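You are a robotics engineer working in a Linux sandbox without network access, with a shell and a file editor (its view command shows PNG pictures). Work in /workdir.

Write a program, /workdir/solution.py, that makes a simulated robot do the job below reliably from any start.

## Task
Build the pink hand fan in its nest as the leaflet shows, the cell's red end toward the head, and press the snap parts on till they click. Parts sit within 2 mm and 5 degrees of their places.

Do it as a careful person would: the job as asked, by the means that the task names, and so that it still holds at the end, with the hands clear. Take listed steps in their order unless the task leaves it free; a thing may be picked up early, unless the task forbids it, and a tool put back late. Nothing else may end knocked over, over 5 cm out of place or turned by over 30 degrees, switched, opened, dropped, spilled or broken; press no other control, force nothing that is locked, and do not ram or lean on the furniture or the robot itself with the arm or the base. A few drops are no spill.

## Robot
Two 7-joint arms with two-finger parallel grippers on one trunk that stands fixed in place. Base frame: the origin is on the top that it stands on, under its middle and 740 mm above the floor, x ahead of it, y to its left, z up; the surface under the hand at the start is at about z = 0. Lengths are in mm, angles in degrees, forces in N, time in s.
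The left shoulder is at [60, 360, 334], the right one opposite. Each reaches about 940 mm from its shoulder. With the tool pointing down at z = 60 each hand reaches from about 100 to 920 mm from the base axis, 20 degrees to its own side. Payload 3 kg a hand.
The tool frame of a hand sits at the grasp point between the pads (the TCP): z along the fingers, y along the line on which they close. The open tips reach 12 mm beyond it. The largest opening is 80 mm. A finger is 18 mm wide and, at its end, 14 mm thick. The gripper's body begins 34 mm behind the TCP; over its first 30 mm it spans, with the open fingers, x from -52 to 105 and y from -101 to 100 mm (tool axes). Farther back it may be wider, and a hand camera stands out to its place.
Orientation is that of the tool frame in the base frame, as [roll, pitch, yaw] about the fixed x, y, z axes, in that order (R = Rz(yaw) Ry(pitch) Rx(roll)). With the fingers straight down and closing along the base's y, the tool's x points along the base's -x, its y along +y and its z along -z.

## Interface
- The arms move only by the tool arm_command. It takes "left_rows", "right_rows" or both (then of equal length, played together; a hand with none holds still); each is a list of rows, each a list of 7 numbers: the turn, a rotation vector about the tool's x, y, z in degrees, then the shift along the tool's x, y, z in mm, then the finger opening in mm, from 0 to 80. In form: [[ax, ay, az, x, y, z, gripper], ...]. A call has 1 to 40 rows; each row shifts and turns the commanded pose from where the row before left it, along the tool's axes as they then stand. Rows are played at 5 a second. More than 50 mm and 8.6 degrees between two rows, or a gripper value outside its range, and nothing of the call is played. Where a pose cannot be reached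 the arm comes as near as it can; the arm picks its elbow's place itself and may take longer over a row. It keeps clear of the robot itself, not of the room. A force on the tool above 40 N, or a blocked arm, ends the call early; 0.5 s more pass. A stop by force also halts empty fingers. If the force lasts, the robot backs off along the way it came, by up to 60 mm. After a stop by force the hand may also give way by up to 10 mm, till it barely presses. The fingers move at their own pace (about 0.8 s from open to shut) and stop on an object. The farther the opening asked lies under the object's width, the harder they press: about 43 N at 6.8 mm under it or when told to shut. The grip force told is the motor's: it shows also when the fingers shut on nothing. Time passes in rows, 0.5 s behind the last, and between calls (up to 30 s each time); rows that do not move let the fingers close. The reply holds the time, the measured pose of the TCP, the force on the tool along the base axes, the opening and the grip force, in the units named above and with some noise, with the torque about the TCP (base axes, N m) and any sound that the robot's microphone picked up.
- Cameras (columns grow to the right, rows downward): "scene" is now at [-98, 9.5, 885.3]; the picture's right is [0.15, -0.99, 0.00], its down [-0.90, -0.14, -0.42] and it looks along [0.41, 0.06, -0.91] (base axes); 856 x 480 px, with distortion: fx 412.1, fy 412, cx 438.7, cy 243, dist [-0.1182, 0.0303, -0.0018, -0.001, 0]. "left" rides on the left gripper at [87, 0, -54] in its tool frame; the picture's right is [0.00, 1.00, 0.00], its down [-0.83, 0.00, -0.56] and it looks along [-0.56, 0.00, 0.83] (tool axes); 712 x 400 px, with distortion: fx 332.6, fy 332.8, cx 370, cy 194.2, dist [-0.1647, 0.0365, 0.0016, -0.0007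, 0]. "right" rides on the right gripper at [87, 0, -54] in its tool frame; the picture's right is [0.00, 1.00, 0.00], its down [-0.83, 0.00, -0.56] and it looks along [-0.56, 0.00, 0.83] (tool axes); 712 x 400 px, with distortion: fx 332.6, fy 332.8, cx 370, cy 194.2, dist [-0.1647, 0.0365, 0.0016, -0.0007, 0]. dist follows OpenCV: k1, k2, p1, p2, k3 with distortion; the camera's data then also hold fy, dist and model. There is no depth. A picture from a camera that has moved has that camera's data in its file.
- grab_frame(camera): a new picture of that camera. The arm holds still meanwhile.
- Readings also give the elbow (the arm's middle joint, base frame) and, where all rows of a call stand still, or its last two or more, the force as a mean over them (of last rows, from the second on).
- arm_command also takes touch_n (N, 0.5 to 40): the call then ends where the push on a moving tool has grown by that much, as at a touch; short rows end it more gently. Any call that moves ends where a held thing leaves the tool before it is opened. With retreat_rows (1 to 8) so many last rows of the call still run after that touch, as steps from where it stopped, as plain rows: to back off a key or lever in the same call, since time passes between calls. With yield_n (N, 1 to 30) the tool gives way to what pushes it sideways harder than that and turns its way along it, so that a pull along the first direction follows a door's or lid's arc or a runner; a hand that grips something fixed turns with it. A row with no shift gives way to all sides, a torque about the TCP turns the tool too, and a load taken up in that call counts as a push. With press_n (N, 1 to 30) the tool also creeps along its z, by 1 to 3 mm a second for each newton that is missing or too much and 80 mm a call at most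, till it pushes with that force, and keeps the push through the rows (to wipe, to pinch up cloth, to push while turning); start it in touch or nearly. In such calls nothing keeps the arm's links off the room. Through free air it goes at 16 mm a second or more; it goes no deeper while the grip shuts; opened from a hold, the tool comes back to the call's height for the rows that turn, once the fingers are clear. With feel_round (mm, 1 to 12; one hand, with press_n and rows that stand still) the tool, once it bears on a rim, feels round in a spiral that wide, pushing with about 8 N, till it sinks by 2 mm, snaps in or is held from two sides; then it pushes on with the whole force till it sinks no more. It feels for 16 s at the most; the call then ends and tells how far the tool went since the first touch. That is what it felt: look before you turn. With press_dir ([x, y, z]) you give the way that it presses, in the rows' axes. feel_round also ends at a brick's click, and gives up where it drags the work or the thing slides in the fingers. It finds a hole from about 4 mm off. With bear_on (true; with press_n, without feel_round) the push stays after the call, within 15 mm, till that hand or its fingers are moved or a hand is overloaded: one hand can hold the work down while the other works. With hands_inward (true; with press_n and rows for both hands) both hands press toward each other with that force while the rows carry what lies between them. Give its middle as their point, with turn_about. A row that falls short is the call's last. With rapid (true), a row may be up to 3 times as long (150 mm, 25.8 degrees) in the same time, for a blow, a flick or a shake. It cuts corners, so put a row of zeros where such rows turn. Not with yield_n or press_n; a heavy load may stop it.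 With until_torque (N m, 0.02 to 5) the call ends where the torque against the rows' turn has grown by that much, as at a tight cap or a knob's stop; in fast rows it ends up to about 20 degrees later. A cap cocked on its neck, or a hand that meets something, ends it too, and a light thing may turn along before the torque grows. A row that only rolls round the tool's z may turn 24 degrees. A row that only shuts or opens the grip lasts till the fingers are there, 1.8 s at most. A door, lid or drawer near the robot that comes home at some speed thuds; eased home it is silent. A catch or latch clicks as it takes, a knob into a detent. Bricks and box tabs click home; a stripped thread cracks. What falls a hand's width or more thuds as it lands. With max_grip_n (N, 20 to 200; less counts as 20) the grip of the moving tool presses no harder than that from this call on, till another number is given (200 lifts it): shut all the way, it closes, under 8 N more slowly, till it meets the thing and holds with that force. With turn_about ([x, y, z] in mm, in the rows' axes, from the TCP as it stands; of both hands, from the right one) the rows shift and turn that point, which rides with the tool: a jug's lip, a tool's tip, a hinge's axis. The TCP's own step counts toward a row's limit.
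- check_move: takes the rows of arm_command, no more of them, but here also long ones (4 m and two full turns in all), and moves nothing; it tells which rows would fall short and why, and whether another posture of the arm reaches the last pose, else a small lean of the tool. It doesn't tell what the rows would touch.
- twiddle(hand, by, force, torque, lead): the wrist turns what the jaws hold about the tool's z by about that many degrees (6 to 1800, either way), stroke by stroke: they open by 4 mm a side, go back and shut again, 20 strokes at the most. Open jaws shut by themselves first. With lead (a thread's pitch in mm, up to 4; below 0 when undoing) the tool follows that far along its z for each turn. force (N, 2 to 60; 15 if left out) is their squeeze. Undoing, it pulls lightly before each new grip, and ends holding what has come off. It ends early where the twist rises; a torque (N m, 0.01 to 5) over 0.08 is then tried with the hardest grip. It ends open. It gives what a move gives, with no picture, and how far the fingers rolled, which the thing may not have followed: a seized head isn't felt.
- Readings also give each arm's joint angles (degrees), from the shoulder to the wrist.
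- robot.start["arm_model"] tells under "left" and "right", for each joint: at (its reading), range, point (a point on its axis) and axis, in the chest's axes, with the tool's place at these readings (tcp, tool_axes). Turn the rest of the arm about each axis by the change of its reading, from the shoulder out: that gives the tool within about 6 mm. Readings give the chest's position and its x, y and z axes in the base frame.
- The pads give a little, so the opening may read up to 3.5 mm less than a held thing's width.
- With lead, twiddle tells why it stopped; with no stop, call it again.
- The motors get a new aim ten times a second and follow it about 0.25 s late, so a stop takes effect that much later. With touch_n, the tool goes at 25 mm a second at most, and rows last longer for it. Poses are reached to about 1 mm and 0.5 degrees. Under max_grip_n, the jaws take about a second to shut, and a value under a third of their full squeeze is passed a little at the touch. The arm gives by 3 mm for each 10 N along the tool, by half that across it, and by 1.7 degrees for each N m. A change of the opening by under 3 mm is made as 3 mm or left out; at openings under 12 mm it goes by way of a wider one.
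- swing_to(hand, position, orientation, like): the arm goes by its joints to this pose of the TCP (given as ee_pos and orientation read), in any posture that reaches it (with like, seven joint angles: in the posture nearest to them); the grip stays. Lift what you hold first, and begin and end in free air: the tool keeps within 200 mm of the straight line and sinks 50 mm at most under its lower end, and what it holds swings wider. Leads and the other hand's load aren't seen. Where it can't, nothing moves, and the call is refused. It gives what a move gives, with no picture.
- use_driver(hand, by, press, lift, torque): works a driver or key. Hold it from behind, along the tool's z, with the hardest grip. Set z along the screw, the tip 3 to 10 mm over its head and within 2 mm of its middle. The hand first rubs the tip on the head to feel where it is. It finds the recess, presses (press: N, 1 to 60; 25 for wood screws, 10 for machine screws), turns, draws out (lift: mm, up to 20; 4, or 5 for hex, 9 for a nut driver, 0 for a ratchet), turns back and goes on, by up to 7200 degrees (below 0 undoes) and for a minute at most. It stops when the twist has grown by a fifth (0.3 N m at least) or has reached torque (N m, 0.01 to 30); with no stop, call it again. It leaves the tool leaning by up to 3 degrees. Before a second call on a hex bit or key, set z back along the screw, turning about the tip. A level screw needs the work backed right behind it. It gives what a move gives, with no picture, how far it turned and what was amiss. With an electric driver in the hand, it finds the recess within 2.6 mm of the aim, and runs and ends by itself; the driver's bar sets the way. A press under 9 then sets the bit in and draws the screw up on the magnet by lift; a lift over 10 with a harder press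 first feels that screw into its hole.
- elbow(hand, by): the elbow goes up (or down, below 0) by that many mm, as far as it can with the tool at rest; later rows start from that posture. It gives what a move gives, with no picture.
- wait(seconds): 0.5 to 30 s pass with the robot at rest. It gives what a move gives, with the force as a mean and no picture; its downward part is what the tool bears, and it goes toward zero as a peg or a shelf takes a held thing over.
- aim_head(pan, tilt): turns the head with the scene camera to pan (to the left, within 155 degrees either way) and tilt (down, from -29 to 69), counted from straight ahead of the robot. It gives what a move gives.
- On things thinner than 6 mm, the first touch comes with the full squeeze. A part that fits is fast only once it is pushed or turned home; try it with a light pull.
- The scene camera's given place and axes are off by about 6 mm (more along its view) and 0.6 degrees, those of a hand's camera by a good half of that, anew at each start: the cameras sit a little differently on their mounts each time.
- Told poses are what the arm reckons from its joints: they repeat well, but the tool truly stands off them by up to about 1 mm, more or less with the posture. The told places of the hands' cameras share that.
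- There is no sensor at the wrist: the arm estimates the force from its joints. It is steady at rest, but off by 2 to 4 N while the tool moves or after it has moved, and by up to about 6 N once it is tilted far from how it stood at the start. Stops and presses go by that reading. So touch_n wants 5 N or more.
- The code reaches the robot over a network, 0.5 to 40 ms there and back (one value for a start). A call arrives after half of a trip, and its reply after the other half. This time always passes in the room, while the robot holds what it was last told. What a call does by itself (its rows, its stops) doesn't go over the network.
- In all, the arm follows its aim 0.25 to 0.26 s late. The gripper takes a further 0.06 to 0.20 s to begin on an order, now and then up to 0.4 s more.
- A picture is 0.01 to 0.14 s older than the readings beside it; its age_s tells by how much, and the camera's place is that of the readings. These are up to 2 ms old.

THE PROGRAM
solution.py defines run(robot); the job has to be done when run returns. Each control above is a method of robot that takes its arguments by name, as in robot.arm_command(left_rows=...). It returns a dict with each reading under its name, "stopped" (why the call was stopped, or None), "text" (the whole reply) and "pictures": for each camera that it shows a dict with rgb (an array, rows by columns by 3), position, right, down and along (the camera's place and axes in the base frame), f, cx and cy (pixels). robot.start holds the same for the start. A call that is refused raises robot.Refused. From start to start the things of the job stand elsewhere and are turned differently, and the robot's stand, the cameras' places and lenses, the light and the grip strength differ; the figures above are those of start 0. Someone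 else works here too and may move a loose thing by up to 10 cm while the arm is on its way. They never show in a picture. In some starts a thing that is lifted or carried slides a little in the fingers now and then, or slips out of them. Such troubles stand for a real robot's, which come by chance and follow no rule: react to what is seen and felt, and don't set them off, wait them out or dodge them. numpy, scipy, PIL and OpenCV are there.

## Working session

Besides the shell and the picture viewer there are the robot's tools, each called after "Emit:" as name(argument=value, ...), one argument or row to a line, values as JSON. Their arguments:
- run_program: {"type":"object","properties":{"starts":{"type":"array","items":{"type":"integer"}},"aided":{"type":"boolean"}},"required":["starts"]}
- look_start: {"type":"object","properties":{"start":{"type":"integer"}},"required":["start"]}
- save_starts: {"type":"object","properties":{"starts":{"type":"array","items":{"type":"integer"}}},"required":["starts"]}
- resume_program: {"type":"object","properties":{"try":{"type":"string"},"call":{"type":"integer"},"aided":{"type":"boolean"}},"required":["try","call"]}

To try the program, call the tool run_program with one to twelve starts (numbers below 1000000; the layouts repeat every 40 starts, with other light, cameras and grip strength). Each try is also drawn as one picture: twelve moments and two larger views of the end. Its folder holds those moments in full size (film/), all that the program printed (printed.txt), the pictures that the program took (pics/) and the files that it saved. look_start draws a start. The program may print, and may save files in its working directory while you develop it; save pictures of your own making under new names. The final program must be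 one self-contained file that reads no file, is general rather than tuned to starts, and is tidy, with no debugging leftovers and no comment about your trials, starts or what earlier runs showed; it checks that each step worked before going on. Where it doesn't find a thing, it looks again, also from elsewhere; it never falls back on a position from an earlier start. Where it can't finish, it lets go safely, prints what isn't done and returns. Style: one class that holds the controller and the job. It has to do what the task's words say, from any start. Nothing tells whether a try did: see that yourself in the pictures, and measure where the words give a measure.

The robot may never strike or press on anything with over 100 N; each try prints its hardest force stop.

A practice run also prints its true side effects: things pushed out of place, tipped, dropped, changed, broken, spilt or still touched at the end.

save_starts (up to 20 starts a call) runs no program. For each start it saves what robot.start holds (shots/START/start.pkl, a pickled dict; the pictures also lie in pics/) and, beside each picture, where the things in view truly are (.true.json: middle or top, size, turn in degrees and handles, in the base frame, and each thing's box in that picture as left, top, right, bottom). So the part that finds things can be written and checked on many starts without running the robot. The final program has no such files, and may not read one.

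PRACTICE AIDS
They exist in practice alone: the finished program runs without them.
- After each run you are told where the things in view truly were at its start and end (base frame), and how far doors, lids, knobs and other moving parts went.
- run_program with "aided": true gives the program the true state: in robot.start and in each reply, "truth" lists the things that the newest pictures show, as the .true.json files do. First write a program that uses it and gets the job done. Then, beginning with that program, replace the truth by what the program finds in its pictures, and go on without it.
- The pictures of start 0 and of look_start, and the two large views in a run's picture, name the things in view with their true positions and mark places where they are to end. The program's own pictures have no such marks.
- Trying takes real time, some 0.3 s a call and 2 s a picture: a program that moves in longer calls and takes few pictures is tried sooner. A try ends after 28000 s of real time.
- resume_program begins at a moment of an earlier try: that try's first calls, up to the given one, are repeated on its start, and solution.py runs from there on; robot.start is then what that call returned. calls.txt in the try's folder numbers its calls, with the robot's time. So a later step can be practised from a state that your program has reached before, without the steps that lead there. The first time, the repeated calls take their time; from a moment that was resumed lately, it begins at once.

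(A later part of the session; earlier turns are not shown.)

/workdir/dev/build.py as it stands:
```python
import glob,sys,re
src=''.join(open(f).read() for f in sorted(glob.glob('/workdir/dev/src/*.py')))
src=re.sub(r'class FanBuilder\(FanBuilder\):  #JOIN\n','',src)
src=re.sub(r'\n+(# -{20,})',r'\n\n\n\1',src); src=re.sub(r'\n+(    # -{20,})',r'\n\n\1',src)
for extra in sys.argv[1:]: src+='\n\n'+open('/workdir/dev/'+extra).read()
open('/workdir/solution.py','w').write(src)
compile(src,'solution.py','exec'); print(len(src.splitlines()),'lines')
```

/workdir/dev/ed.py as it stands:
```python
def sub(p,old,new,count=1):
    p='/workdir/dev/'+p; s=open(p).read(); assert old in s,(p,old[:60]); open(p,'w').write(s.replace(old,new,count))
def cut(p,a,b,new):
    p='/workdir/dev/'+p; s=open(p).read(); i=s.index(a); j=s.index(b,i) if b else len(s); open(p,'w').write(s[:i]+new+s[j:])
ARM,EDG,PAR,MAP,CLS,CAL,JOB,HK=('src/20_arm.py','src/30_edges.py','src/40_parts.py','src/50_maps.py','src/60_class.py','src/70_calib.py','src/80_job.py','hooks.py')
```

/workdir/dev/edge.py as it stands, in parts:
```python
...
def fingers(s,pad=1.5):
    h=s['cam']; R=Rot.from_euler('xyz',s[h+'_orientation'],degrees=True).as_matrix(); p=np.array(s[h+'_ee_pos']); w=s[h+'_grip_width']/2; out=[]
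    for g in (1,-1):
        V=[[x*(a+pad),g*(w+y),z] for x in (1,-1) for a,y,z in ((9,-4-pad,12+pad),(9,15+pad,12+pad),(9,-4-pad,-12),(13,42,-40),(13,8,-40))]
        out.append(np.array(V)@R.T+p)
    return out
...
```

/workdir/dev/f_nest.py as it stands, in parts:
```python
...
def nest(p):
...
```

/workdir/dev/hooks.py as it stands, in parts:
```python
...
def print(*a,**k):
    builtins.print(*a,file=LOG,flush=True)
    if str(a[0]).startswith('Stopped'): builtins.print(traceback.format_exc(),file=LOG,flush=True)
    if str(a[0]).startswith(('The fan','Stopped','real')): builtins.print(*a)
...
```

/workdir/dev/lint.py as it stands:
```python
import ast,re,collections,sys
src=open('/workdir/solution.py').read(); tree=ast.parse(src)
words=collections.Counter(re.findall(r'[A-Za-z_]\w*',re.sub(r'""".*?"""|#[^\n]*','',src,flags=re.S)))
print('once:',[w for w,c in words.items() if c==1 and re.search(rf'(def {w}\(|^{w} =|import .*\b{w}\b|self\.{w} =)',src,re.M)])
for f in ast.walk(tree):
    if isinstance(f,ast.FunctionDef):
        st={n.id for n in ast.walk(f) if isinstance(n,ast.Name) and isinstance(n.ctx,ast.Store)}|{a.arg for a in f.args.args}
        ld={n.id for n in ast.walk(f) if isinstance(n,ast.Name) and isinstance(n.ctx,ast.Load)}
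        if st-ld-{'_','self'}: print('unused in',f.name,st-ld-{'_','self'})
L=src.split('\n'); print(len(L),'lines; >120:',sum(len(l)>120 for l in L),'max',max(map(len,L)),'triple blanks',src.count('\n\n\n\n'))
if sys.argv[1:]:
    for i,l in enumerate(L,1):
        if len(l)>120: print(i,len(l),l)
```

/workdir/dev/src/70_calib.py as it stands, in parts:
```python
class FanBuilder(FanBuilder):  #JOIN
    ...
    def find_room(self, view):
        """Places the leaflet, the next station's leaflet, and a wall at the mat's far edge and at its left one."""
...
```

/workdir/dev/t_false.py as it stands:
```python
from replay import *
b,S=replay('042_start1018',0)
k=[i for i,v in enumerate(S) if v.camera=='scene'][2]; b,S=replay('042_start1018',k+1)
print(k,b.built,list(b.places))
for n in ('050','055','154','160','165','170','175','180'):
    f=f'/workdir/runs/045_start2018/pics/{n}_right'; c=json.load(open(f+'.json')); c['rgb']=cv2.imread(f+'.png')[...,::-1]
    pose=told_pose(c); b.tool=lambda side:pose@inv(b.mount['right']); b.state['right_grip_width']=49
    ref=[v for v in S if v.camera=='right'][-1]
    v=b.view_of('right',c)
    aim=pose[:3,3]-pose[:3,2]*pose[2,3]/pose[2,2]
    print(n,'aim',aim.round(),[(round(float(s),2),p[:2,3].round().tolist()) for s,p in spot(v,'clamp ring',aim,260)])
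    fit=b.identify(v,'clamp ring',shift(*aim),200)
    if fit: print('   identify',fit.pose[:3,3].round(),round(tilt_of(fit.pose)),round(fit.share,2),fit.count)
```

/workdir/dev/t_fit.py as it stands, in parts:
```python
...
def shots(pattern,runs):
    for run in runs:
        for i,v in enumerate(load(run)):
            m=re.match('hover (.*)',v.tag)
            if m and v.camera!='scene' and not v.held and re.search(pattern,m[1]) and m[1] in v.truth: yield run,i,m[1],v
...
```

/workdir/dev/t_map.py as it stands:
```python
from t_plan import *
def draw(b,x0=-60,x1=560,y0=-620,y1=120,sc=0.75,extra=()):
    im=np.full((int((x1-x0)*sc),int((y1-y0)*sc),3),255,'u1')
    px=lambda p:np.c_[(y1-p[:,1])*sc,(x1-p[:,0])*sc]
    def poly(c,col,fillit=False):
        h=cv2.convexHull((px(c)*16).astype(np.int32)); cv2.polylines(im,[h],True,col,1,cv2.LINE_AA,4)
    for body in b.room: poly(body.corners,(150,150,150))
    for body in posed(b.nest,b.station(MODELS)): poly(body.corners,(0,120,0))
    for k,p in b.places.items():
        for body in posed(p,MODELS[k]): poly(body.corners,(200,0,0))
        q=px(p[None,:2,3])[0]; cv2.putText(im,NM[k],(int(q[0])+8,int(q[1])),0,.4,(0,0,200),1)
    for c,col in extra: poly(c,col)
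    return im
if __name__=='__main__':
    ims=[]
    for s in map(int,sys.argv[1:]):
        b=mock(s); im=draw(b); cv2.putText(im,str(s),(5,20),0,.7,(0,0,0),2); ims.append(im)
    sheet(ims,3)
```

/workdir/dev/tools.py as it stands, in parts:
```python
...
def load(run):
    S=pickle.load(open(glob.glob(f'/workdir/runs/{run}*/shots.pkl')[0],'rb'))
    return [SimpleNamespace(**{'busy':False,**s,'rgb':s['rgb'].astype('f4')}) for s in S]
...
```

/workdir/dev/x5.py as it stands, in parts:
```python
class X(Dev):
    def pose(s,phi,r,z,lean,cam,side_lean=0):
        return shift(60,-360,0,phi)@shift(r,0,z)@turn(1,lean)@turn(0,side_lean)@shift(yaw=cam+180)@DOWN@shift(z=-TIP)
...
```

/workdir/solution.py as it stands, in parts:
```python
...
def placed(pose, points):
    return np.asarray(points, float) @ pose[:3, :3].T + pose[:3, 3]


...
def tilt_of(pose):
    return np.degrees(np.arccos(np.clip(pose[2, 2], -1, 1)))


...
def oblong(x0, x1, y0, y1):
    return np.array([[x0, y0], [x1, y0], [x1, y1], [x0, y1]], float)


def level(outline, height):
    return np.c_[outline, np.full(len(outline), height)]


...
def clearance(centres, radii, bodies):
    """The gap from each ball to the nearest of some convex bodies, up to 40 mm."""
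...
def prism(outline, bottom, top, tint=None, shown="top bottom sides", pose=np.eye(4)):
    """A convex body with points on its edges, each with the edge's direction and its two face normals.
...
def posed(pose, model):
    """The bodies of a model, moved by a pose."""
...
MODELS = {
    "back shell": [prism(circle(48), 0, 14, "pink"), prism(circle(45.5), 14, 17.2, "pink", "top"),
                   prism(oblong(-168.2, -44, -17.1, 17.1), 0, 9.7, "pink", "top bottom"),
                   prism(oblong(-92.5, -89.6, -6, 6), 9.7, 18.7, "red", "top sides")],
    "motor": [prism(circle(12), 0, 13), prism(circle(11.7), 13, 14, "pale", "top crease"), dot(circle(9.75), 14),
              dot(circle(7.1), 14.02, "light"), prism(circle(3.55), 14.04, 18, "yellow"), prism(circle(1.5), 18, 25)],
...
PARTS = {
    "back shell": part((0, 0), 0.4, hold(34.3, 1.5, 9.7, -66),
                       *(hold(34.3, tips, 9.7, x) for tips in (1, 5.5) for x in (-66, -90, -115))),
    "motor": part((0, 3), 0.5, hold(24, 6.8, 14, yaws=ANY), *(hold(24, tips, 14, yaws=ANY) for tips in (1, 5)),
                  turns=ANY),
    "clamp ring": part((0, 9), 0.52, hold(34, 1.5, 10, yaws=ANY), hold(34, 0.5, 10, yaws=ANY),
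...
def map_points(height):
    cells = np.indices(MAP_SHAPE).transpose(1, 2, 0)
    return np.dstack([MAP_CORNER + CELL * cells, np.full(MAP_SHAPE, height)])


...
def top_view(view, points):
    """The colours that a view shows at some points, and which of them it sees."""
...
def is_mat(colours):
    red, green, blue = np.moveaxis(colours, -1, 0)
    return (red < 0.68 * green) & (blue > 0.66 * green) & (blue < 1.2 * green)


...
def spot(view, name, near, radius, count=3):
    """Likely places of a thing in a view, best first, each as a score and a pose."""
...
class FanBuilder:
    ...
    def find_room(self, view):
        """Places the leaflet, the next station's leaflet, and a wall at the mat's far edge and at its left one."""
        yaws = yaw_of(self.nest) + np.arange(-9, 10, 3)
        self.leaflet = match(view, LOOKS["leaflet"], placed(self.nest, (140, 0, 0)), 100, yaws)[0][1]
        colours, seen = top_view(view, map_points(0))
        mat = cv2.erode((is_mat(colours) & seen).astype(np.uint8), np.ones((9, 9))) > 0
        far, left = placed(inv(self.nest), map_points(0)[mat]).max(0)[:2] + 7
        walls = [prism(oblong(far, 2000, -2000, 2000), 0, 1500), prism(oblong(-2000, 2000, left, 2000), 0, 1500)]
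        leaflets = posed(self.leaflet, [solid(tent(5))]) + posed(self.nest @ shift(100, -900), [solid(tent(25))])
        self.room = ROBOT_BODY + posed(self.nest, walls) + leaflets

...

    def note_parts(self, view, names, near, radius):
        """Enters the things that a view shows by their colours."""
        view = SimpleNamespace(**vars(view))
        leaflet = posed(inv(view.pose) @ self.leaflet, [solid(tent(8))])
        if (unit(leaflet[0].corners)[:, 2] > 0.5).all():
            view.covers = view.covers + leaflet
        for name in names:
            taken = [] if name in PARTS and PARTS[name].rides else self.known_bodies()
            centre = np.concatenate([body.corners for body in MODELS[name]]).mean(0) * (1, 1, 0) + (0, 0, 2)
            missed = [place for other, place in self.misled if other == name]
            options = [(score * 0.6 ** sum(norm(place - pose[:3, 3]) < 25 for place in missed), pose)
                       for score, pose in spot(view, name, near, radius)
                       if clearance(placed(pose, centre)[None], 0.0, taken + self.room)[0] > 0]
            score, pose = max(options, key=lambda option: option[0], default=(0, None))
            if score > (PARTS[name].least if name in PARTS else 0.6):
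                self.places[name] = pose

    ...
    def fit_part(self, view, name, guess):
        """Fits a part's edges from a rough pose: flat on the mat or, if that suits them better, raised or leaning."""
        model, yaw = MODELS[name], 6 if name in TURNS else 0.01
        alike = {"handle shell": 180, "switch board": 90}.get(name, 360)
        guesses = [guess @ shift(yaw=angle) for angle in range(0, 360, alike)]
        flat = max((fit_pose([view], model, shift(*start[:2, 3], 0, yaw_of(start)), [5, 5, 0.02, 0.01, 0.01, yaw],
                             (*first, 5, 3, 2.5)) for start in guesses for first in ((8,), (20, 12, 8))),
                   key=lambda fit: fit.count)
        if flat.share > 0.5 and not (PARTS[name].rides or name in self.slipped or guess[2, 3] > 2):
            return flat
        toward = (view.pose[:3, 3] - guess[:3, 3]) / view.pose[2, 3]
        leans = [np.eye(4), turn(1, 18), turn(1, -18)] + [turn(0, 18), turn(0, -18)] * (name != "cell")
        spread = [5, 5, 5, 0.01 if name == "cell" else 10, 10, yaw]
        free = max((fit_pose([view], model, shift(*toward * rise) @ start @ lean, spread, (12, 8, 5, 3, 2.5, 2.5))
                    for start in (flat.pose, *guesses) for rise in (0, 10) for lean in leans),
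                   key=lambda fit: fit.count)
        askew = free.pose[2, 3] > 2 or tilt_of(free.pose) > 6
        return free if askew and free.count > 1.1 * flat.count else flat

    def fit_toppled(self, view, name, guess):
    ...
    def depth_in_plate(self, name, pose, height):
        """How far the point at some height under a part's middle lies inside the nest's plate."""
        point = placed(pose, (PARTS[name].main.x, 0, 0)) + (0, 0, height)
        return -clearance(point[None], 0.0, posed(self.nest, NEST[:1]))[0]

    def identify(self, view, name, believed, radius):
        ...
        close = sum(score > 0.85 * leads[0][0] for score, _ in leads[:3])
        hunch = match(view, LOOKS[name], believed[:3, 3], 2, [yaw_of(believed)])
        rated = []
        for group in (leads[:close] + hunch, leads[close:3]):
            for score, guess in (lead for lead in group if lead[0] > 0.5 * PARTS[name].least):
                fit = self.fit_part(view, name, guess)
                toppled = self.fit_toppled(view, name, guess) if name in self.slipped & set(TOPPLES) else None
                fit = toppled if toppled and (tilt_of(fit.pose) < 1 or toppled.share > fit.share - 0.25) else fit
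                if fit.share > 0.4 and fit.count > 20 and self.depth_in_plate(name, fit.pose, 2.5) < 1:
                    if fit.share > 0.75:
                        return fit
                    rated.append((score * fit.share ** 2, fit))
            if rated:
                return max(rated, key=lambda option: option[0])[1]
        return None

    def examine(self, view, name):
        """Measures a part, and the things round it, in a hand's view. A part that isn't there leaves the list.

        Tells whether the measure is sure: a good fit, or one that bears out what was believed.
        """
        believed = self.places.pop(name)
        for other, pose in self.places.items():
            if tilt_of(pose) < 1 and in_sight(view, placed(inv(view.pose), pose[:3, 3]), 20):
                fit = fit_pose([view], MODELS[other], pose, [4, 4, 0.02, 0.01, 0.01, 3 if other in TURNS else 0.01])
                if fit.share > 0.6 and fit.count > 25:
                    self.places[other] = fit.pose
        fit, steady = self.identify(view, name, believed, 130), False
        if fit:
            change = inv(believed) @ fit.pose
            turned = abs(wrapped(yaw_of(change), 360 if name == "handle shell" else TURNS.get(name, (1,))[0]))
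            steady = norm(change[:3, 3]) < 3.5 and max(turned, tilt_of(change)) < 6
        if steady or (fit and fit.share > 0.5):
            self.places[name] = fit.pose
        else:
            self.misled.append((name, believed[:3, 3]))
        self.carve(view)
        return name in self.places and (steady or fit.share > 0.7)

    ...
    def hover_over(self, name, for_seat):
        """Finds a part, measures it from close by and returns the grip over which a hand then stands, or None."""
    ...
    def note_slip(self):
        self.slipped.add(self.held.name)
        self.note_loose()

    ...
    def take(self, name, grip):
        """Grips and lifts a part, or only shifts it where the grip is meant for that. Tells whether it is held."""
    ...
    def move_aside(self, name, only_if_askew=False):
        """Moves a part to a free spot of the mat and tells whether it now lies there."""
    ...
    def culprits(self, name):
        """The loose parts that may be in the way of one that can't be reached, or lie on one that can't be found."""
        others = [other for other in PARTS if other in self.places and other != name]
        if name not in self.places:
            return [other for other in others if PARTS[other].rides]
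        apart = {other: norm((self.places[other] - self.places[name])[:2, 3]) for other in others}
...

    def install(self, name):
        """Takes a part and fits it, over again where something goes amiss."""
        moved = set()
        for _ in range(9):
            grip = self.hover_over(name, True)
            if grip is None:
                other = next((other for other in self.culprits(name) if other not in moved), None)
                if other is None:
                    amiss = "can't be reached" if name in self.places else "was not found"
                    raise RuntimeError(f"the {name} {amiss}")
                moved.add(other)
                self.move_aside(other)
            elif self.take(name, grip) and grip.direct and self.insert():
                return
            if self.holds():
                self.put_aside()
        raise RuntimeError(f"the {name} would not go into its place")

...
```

```bash
cd /workdir/dev; sed -n '/^ROBOT_BODY/,/^$/p;/^FOOT/,/^$/p;/^COLUMNS/,/^$/p;/^def is_toppled/,/^$/p' ../solution.py; grep -n "self\.room\|self\.misled" ../solution.py | cut -c1-150; sed -n '/def get_bearings/,/def calibrate/p' ../solution.py; sed -n '/def gaps/,/def posture_for/p;/def known_bodies/,/^$/p;/def obstacles/,/^$/p' ../solution.py; cat > t_edge.py <<'E'
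from replay import *
import multiprocessing as mp
def one(f):
    S=[SimpleNamespace(**s) for s in pickle.load(open(f,'rb'))]; out=[]; tilts={}
    for v in S:
        if v.camera=='scene' and getattr(v,'nest',None) is not None:
            v.rgb=v.rgb.astype('f4'); colours,seen=top_view(v,map_points(0))
            mat=cv2.erode((is_mat(colours)&seen).astype(np.uint8),np.ones((9,9)))>0
            near=placed(inv(v.nest),map_points(0)[mat]).min(0)[0]; out.append(round(float(near+v.nest[0,3])))
    for v in S[:16]:
        for n,t in (getattr(v,'truth',None) or {}).items(): tilts[n]=max(tilts.get(n,0),t.get('tilt',0))
    return f.split('/')[3],out,tilts
F=sorted(sum((glob.glob(f'/workdir/runs/{r}_start*/shots.pkl') for r in ('036','037','038','041','042','043')),[]))
R=mp.Pool(2).map(one,F,1)
print([(int(r[0][9:])%40,r[1][:2]) for r in R])
for n in PARTS: print(n,sorted({round(r[2].get(n,0)) for r in R})[-5:])
E
python t_edge.py
```

```text
def is_toppled(pose):
    return bool(tilt_of(pose) > 65)

FOOT = np.r_[circle(72)[::6], [(4, 96), (4, -96), (-150, 72), (-150, -72)]]
ARM_BASE = [solid(np.r_[level(FOOT, 0), level(FOOT, 8), level(circle(58)[::5], 142),
                        level(oblong(-140, 0, -55, 55), 100)]),
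            solid(np.r_[level(circle(58)[::5], 142), level(oblong(-55, 55, -130, 130), 290),
                        level(oblong(-55, 55, -130, 130), 395)])]
ROBOT_BODY = [prism(circle(54), 0, 47), prism(oblong(-45, 45, -36, 36), 47, 87),
ROBOT_BODY = [prism(circle(54), 0, 47), prism(oblong(-45, 45, -36, 36), 47, 87),
              prism(oblong(-130, 76, -28, 28), 87, 110), prism(circle(21), 0, 860, pose=shift(z=60) @ turn(1, -6.5)),
              prism(oblong(-130, 76, -28, 28), 87, 110), prism(circle(21), 0, 860, pose=shift(z=60) @ turn(1, -6.5)),
              *(body for side in SIDES for body in posed(shift(*SHOULDER[side][:2]), ARM_BASE))]
              *(body for side in SIDES for body in posed(shift(*SHOULDER[side][:2]), ARM_BASE))]
# The controller lets no hand but its fingers come inside these.
# The controller lets no hand but its fingers come inside these.
COLUMNS = [prism(circle(103, *SHOULDER[side][:2])[::4], 0, 400) for side in SIDES]
COLUMNS = [prism(circle(103, *SHOULDER[side][:2])[::4], 0, 400) for side in SIDES]
COLUMNS = [prism(circle(103, *SHOULDER[side][:2])[::4], 0, 400) for side in SIDES]



809:        self.room = ROBOT_BODY      # bodies that stay where they are
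814:        self.misled = []            # names and places that did not stand a closer look
879:        return self.room + self.known_bodies(without)
1048:        return clearance(np.linspace(placed(tool, EYE), point, 30), 3.0, self.room).min() < 0
1089:        self.room = ROBOT_BODY + posed(self.nest, walls) + leaflets
1164:            missed = [place for other, place in self.misled if other == name]
1167:                       if clearance(placed(pose, centre)[None], 0.0, taken + self.room)[0] > 0]
1182:        self.places, self.flat = {}, footprints() | silhouette((0, 0, 1e6), self.room[len(ROBOT_BODY):], 14)
1204:        missed = [place for other, place in self.misled if other == name]
1216:            self.misled = [entry for entry in self.misled if entry[0] != name]
1319:            self.misled.append((name, believed[:3, 3]))
    def get_bearings(self):
        """Finds the nest and the room with the scene camera, which looks round if it must."""
        view = first = self.view_of("scene", self.robot.start["pictures"]["scene"])
        for pan in (0, 25, -25, 50, None):
            pose = self.find_nest(view, (380, 150, 0), 420)
            if pose is not None:
                break
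            if pan is None:
                raise RuntimeError("the nest was not found")
            for side in SIDES:
                self.glide(side, shift(-30, 0, 50) @ self.tool(side))
            self.call("aim_head", pan=pan, tilt=62)
            view = self.snap("scene")
        if view is not first:
            self.call("aim_head", pan=0.6 * bearing(pose[:3, 3]), tilt=64)
            view = self.snap("scene")
        self.nest = shift(*pose[:2, 3], 0, yaw_of(pose))
        self.find_room(view)
        self.carve(view)

    def rise(self, side):
        """Lifts a hand above the leaflet's top edge; fingers that are close to its sheet first follow its slope."""
        fingers, leaflet = finger_balls(self.opening[side]), posed(self.leaflet, [solid(tent(0))])
        if clearance(placed(self.tool(side), fingers[:, :3]), fingers[:, 3], leaflet).min() < 35:
            self.glide(side, shift(*self.leaflet[:3, :3] @ (14, 0, 40)) @ self.tool(side), 5, touch_n=7)
        if self.tool(side)[2, 3] < 320:
            self.glide(side, shift(z=330 - self.tool(side)[2, 3]) @ self.tool(side))

    def calibrate(self, side):
    def obstacles(self, without=None):
        return self.room + self.known_bodies(without)

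    def known_bodies(self, without=None):
        """The nest, the fan as far as it is built, and the loose things."""
        bodies = posed(self.nest, self.station(SOLIDS)) if self.nest is not None else []
        return bodies + [body for name, pose in self.places.items() if name != without
                         for body in posed(pose, MODELS[name])]

    def gaps(self, centres, radii, bodies):
        """The gap from each ball to the bodies and to what stands, unknown, on the table."""
        gap = clearance(centres, radii, bodies)
        if self.clutter is not None:
            row, column = map_cells(centres)
            gap = np.minimum(gap, np.hypot(self.clutter[row, column], np.maximum(centres[..., 2] - CLUTTER, 0)) - radii)
        return gap

    def posture_for(self, side, poses, bodies, in_tool):
[(24, [-64]), (25, [-64]), (26, [-60]), (27, []), (28, [-71]), (29, [-61]), (30, [-60, -64]), (31, [-74]), (32, [-108]), (33, [-66]), (34, [-54]), (35, [-59]), (27, [-66, -66]), (36, [-82, -64]), (37, [-70]), (38, [-70]), (39, [-114]), (0, [-110]), (1, [-76, -64]), (2, [-68]), (3, [-67]), (4, [-161]), (5, [-72]), (6, [-122, -114]), (4, [-160]), (7, [-60]), (8, [-73]), (9, [-68]), (10, [-114]), (11, [-64]), (12, [-63]), (13, [-72, -64]), (14, [-70, -64]), (15, [-57]), (17, [-120, -114]), (19, [-66]), (0, [-102]), (2, [-54]), (3, [-61]), (6, [-128, -117]), (9, [-60, -64]), (10, [-116]), (18, [-78, -64]), (20, [-116]), (21, [-65, -66]), (22, [-69]), (23, [-70]), (36, [-84, -66]), (18, [-78, -64]), (21, [-65, -66]), (22, [-69]), (1, []), (4, [-162]), (5, [-68]), (7, [-62, -64]), (8, [-62]), (11, [-60]), (12, [-56]), (13, [-60]), (14, [-64, -62]), (1, [-70, -66]), (15, [-63]), (17, [-112]), (19, [-66, -64]), (20, [-109]), (24, [-60]), (25, [-82]), (26, [-74]), (27,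 [-70, -66]), (30, [-72, -65]), (33, [-64]), (34, [-69])]
back shell [0, 2, 3, 5]
motor [0, 1]
clamp ring [0]
rotor [0, 1]
front guard [0]
badge [0]
cell [93, 107, 151, 153, 176]
switch board [11, 13, 23, 24, 29]
handle shell [0]
push button [0]
```

```bash
cd /workdir/dev; cat > /tmp/e.py <<'E'
from ed import *
sub(CAL,'''"""Places the leaflet, the next station's leaflet, and a wall at the mat's far edge and at its left one."""''',
'''"""Places this station's leaflet and the next one's, walls at the mat's far and left edges, and its near edge."""''')
sub(CAL,'''        far, left = placed(inv(self.nest), map_points(0)[mat]).max(0)[:2] + 7
        walls = [prism(oblong(far, 2000, -2000, 2000), 0, 1500), prism(oblong(-2000, 2000, left, 2000), 0, 1500)]
''','''        mat = placed(inv(self.nest), map_points(0)[mat])
        near, (far, left) = mat[:, 0].min() - 7, mat.max(0)[:2] + 7
        bounds = [prism(oblong(far, 2000, -2000, 2000), 0, 1500), prism(oblong(-2000, 2000, left, 2000), 0, 1500),
                  prism(oblong(-2000, near, -2000, 2000), 0, 20)]
''')
sub(CAL,'posed(self.nest, walls)','posed(self.nest, bounds)')
sub(CAL,'''    def note_parts(self''','''    def could_lie(self, name, pose, others=()):
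        """Whether a thing at this pose would have its middle over the table, clear of the room and of some bodies."""
        middle = placed(pose, np.concatenate([body.corners for body in MODELS[name]]).mean(0))
        return clearance(level(middle[None, :2], 2.0), 0.0, [*self.room, *others])[0] > 0

    def note_parts(self''')
sub(CAL,'''            centre = np.concatenate([body.corners for body in MODELS[name]]).mean(0) * (1, 1, 0) + (0, 0, 2)
''','')
sub(CAL,'''                       for score, pose in spot(view, name, near, radius)
                       if clearance(placed(pose, centre)[None], 0.0, taken + self.room)[0] > 0]
''','''                       for score, pose in spot(view, name, near, radius) if self.could_lie(name, pose, taken)]
''')
sub(CAL,'''        return free if askew and free.count > 1.1 * flat.count else flat
''','''        likely = tilt_of(free.pose) < 40 or name in self.slipped
        return free if askew and likely and free.count > 1.1 * flat.count else flat
''')
sub(CAL,'''                if fit.share > 0.4 and fit.count > 20 and self.depth_in_plate(name, fit.pose, 2.5) < 1:
''','''                possible = self.could_lie(name, fit.pose) and self.depth_in_plate(name, fit.pose, 2.5) < 1
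                if possible and fit.share > 0.4 and fit.count > 20:
''')
cut(JOB,'        moved = set()\n','            elif self.take(name, grip) and grip.direct','''        tried = set()
        for _ in range(10):
            grip = self.hover_over(name, True)
            if grip is None:
                other = next((other for other in self.culprits(name) if other not in tried), name)
                if other != name:
                    self.move_aside(other)
                elif name in self.places and name not in tried:
                    self.doubt(name, self.places.pop(name))
                else:
                    amiss = "can't be reached" if name in self.places else "was not found"
                    raise RuntimeError(f"the {name} {amiss}")
                tried.add(other)
''')
sub(CAL,'''            self.misled.append((name, believed[:3, 3]))
''','''            self.doubt(name, believed)
''')
sub(CAL,'''    def examine(self''','''    def doubt(self, name, pose):
        """Lets the search for a part favour other places than this one."""
        self.misled.append((name, pose[:3, 3]))

    def examine(self''')
sub(JOB,'''        self.slipped.add(self.held.name)
''','''        print(f"The {self.held.name} has slipped from the fingers.")
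        self.slipped.add(self.held.name)
''')
E
./ee; cd ..; python dev/build.py; python dev/lint.py all; cd dev; python t_false.py | head -3; sed -n '/    def call(self/,/# ------------------------------------------------------------ long moves/p;/def back_off/,/def park/p' ../solution.py; grep -n "note_slip" ../solution.py
```

```text
1834 lines
once: ['__init__', 'run']
1835 lines; >120: 1 max 121 triple blanks 0
1081 121         """Places this station's leaflet and the next one's, walls at the mat's far and left edges, and its near edge."""
24 ['back shell', 'motor'] ['front guard', 'rotor', 'badge', 'handle shell', 'cell rest', 'push button', 'cell', 'switch board']
050 aim [ 320. -439.    0.] [(0.84, [198.0, -399.0]), (0.82, [198.0, -399.0]), (0.43, [430.0, -553.0])]
   identify [ 198. -399.   -0.] 0 0.69 83
    def call(self, control, **arguments):
        reply = getattr(self.robot, control)(**arguments)
        self.state.update(reply)
        if control not in ("wait", "grab_frame"):
            self.aim = {}
        self.clicked |= any(word in str(reply.get("heard")) for word in ("snap", "click"))
        return reply

    def tool(self, side):
        rotation = Rotation.from_euler("xyz", self.state[side + "_orientation"], degrees=True)
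        return pose_of(self.state[side + "_ee_pos"], rotation.as_matrix())

    def joints(self, side):
        return np.array(self.state[side + "_joint angles"], float)

    def force(self, side):
        return np.array(self.state[side + "_force"], float)

    def rows_to(self, side, goal, step):
        """Rows that lead straight to a goal, step mm at a time."""
        way = inv(self.aim.get(side, self.tool(side))) @ goal
        rotation = turn_vector(way)
        count = int(np.clip(np.ceil(max(norm(way[:3, 3]) / step, norm(rotation) / 6)), 1, 38))
        return [[*(rotation / count).tolist(), *(way[:3, 3] @ nudge(np.r_[0, 0, 0, rotation * i / count])[:3, :3]
                                                 / count).tolist(), self.opening[side]] for i in range(count)]

    def glide(self, side, goal, step=20.0, **options):
        """Moves a hand in a straight line and tells whether it got there."""
        for _ in range(3):
            reply = self.call("arm_command", **{side + "_rows": self.rows_to(side, goal, step)}, **options)
            if options or "left the tool" not in str(reply["stopped"]):
                break
        miss = inv(goal) @ self.tool(side)
        if not reply["stopped"] and norm(miss[:3, 3]) < 2:
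            self.aim[side] = goal @ nudge(0.35 * np.r_[miss[:3, 3], turn_vector(miss)])
        return not reply["stopped"] and norm(miss[:3, 3]) < 4

    def can_glide(self, side, goal):
        return "fall short" not in self.robot.check_move(**{side + "_rows": self.rows_to(side, goal, 20.0)})["text"]

    def set_fingers(self, side, opening):
        self.opening[side] = float(opening)
        return self.call("arm_command", **{side + "_rows": [[0, 0, 0, 0, 0, 0, self.opening[side]]]})

    # ------------------------------------------------------------ long moves
    def back_off(self, side, reason):
        """Takes a stopped arm back the way it came, and gives up the job when it has met something twice."""
        self.bumps += "near the robot's body" not in reason
        self.swing(side, self.trail[side][-1])
        if self.bumps == 2:
            raise RuntimeError("the arms keep meeting something that the cameras did not show")
        return False

    def park(self, side):
1512:    def note_slip(self):
1522:                self.note_slip()
1541:            self.note_slip()
```

```bash
cd /workdir/dev; cat > /tmp/e.py <<'E'
from ed import *
sub(CAL,'''"""Places this station's leaflet and the next one's, walls at the mat's far and left edges, and its near edge."""''',
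'''"""Places the two leaflets, walls at the mat's far and left edges, and the table's near edge."""''')
sub(JOB,'''print(f"The {self.held.name} has slipped from the fingers.")''','''print(f"The fingers have lost the {self.held.name}.")''')
sub(CLS,'''        self.bumps += ''','''        print(f"The {side} arm was stopped on its way: {reason}")
        self.bumps += ''')
E
./ee; cd ..; python dev/build.py; python dev/lint.py all; cd dev; sed -i "s/^print(k,b.built/b.find_room(S[k]); print(k,b.built/" t_false.py; python t_false.py | grep -v aim
cat > t_room.py <<'E'
"""could_lie and the tilt limit against the true poses of all parts in recorded hover shots"""
from replay import *
import multiprocessing as mp
def one(f):
    run=f.split('/')[3]; S=load(run); out=[]; n=0
    b=FanBuilder.__new__(FanBuilder)
    for i,v in enumerate(S):
        if getattr(v,'nest',None) is None: continue
        if v.camera=='scene': b.nest=v.nest; b.find_room(v)
        if not hasattr(b,'room'): continue
        for name,t in (getattr(v,'truth',None) or {}).items():
            if name in PARTS and t['centre'][2]<25 and name not in v.built:
                n+=1; c=clearance(np.array([[*t['centre'][:2],2.0]]),0.0,b.room)[0]
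                if c<10: out.append((run,name,np.round(t['centre']).tolist(),round(float(c))))
    return n,sorted({str(o) for o in out})
F=sorted(sum((glob.glob(f'/workdir/runs/{r}_start*/shots.pkl') for r in ('032','033','036','037','038','041','042','043')),[]))
R=mp.Pool(2).map(one,F,1); print(len(F),'tries',sum(r[0] for r in R),'true poses; within 10 mm of the room:'); print(*sum((r[1] for r in R),[]),sep='\n')
E
timeout 550 python t_room.py
```

```text
1835 lines
once: ['__init__', 'run']
1836 lines; >120: 0 max 120 triple blanks 0
24 ['back shell', 'motor'] ['front guard', 'rotor', 'badge', 'handle shell', 'cell rest', 'push button', 'cell', 'switch board']
   identify [ 198. -399.   -0.] 0 0.69 83
   identify [ 198. -398.   -0.] 0 0.51 61
   identify [ 160. -333.    5.] 27 0.51 38
   identify [  70. -481.   14.] 28 0.53 39
   identify [  83. -535.    5.] 28 0.49 36
   identify [ 111. -541.    5.] 28 0.58 43
96 tries 20500 true poses; within 10 mm of the room:
('032_start211', 'push button', [497.0, -159.0, 7.0], -2)
('032_start211', 'push button', [507.0, -158.0, 7.0], -2)
('041_start1018', 'motor', [501.0, -203.0, 13.0], 9)
```

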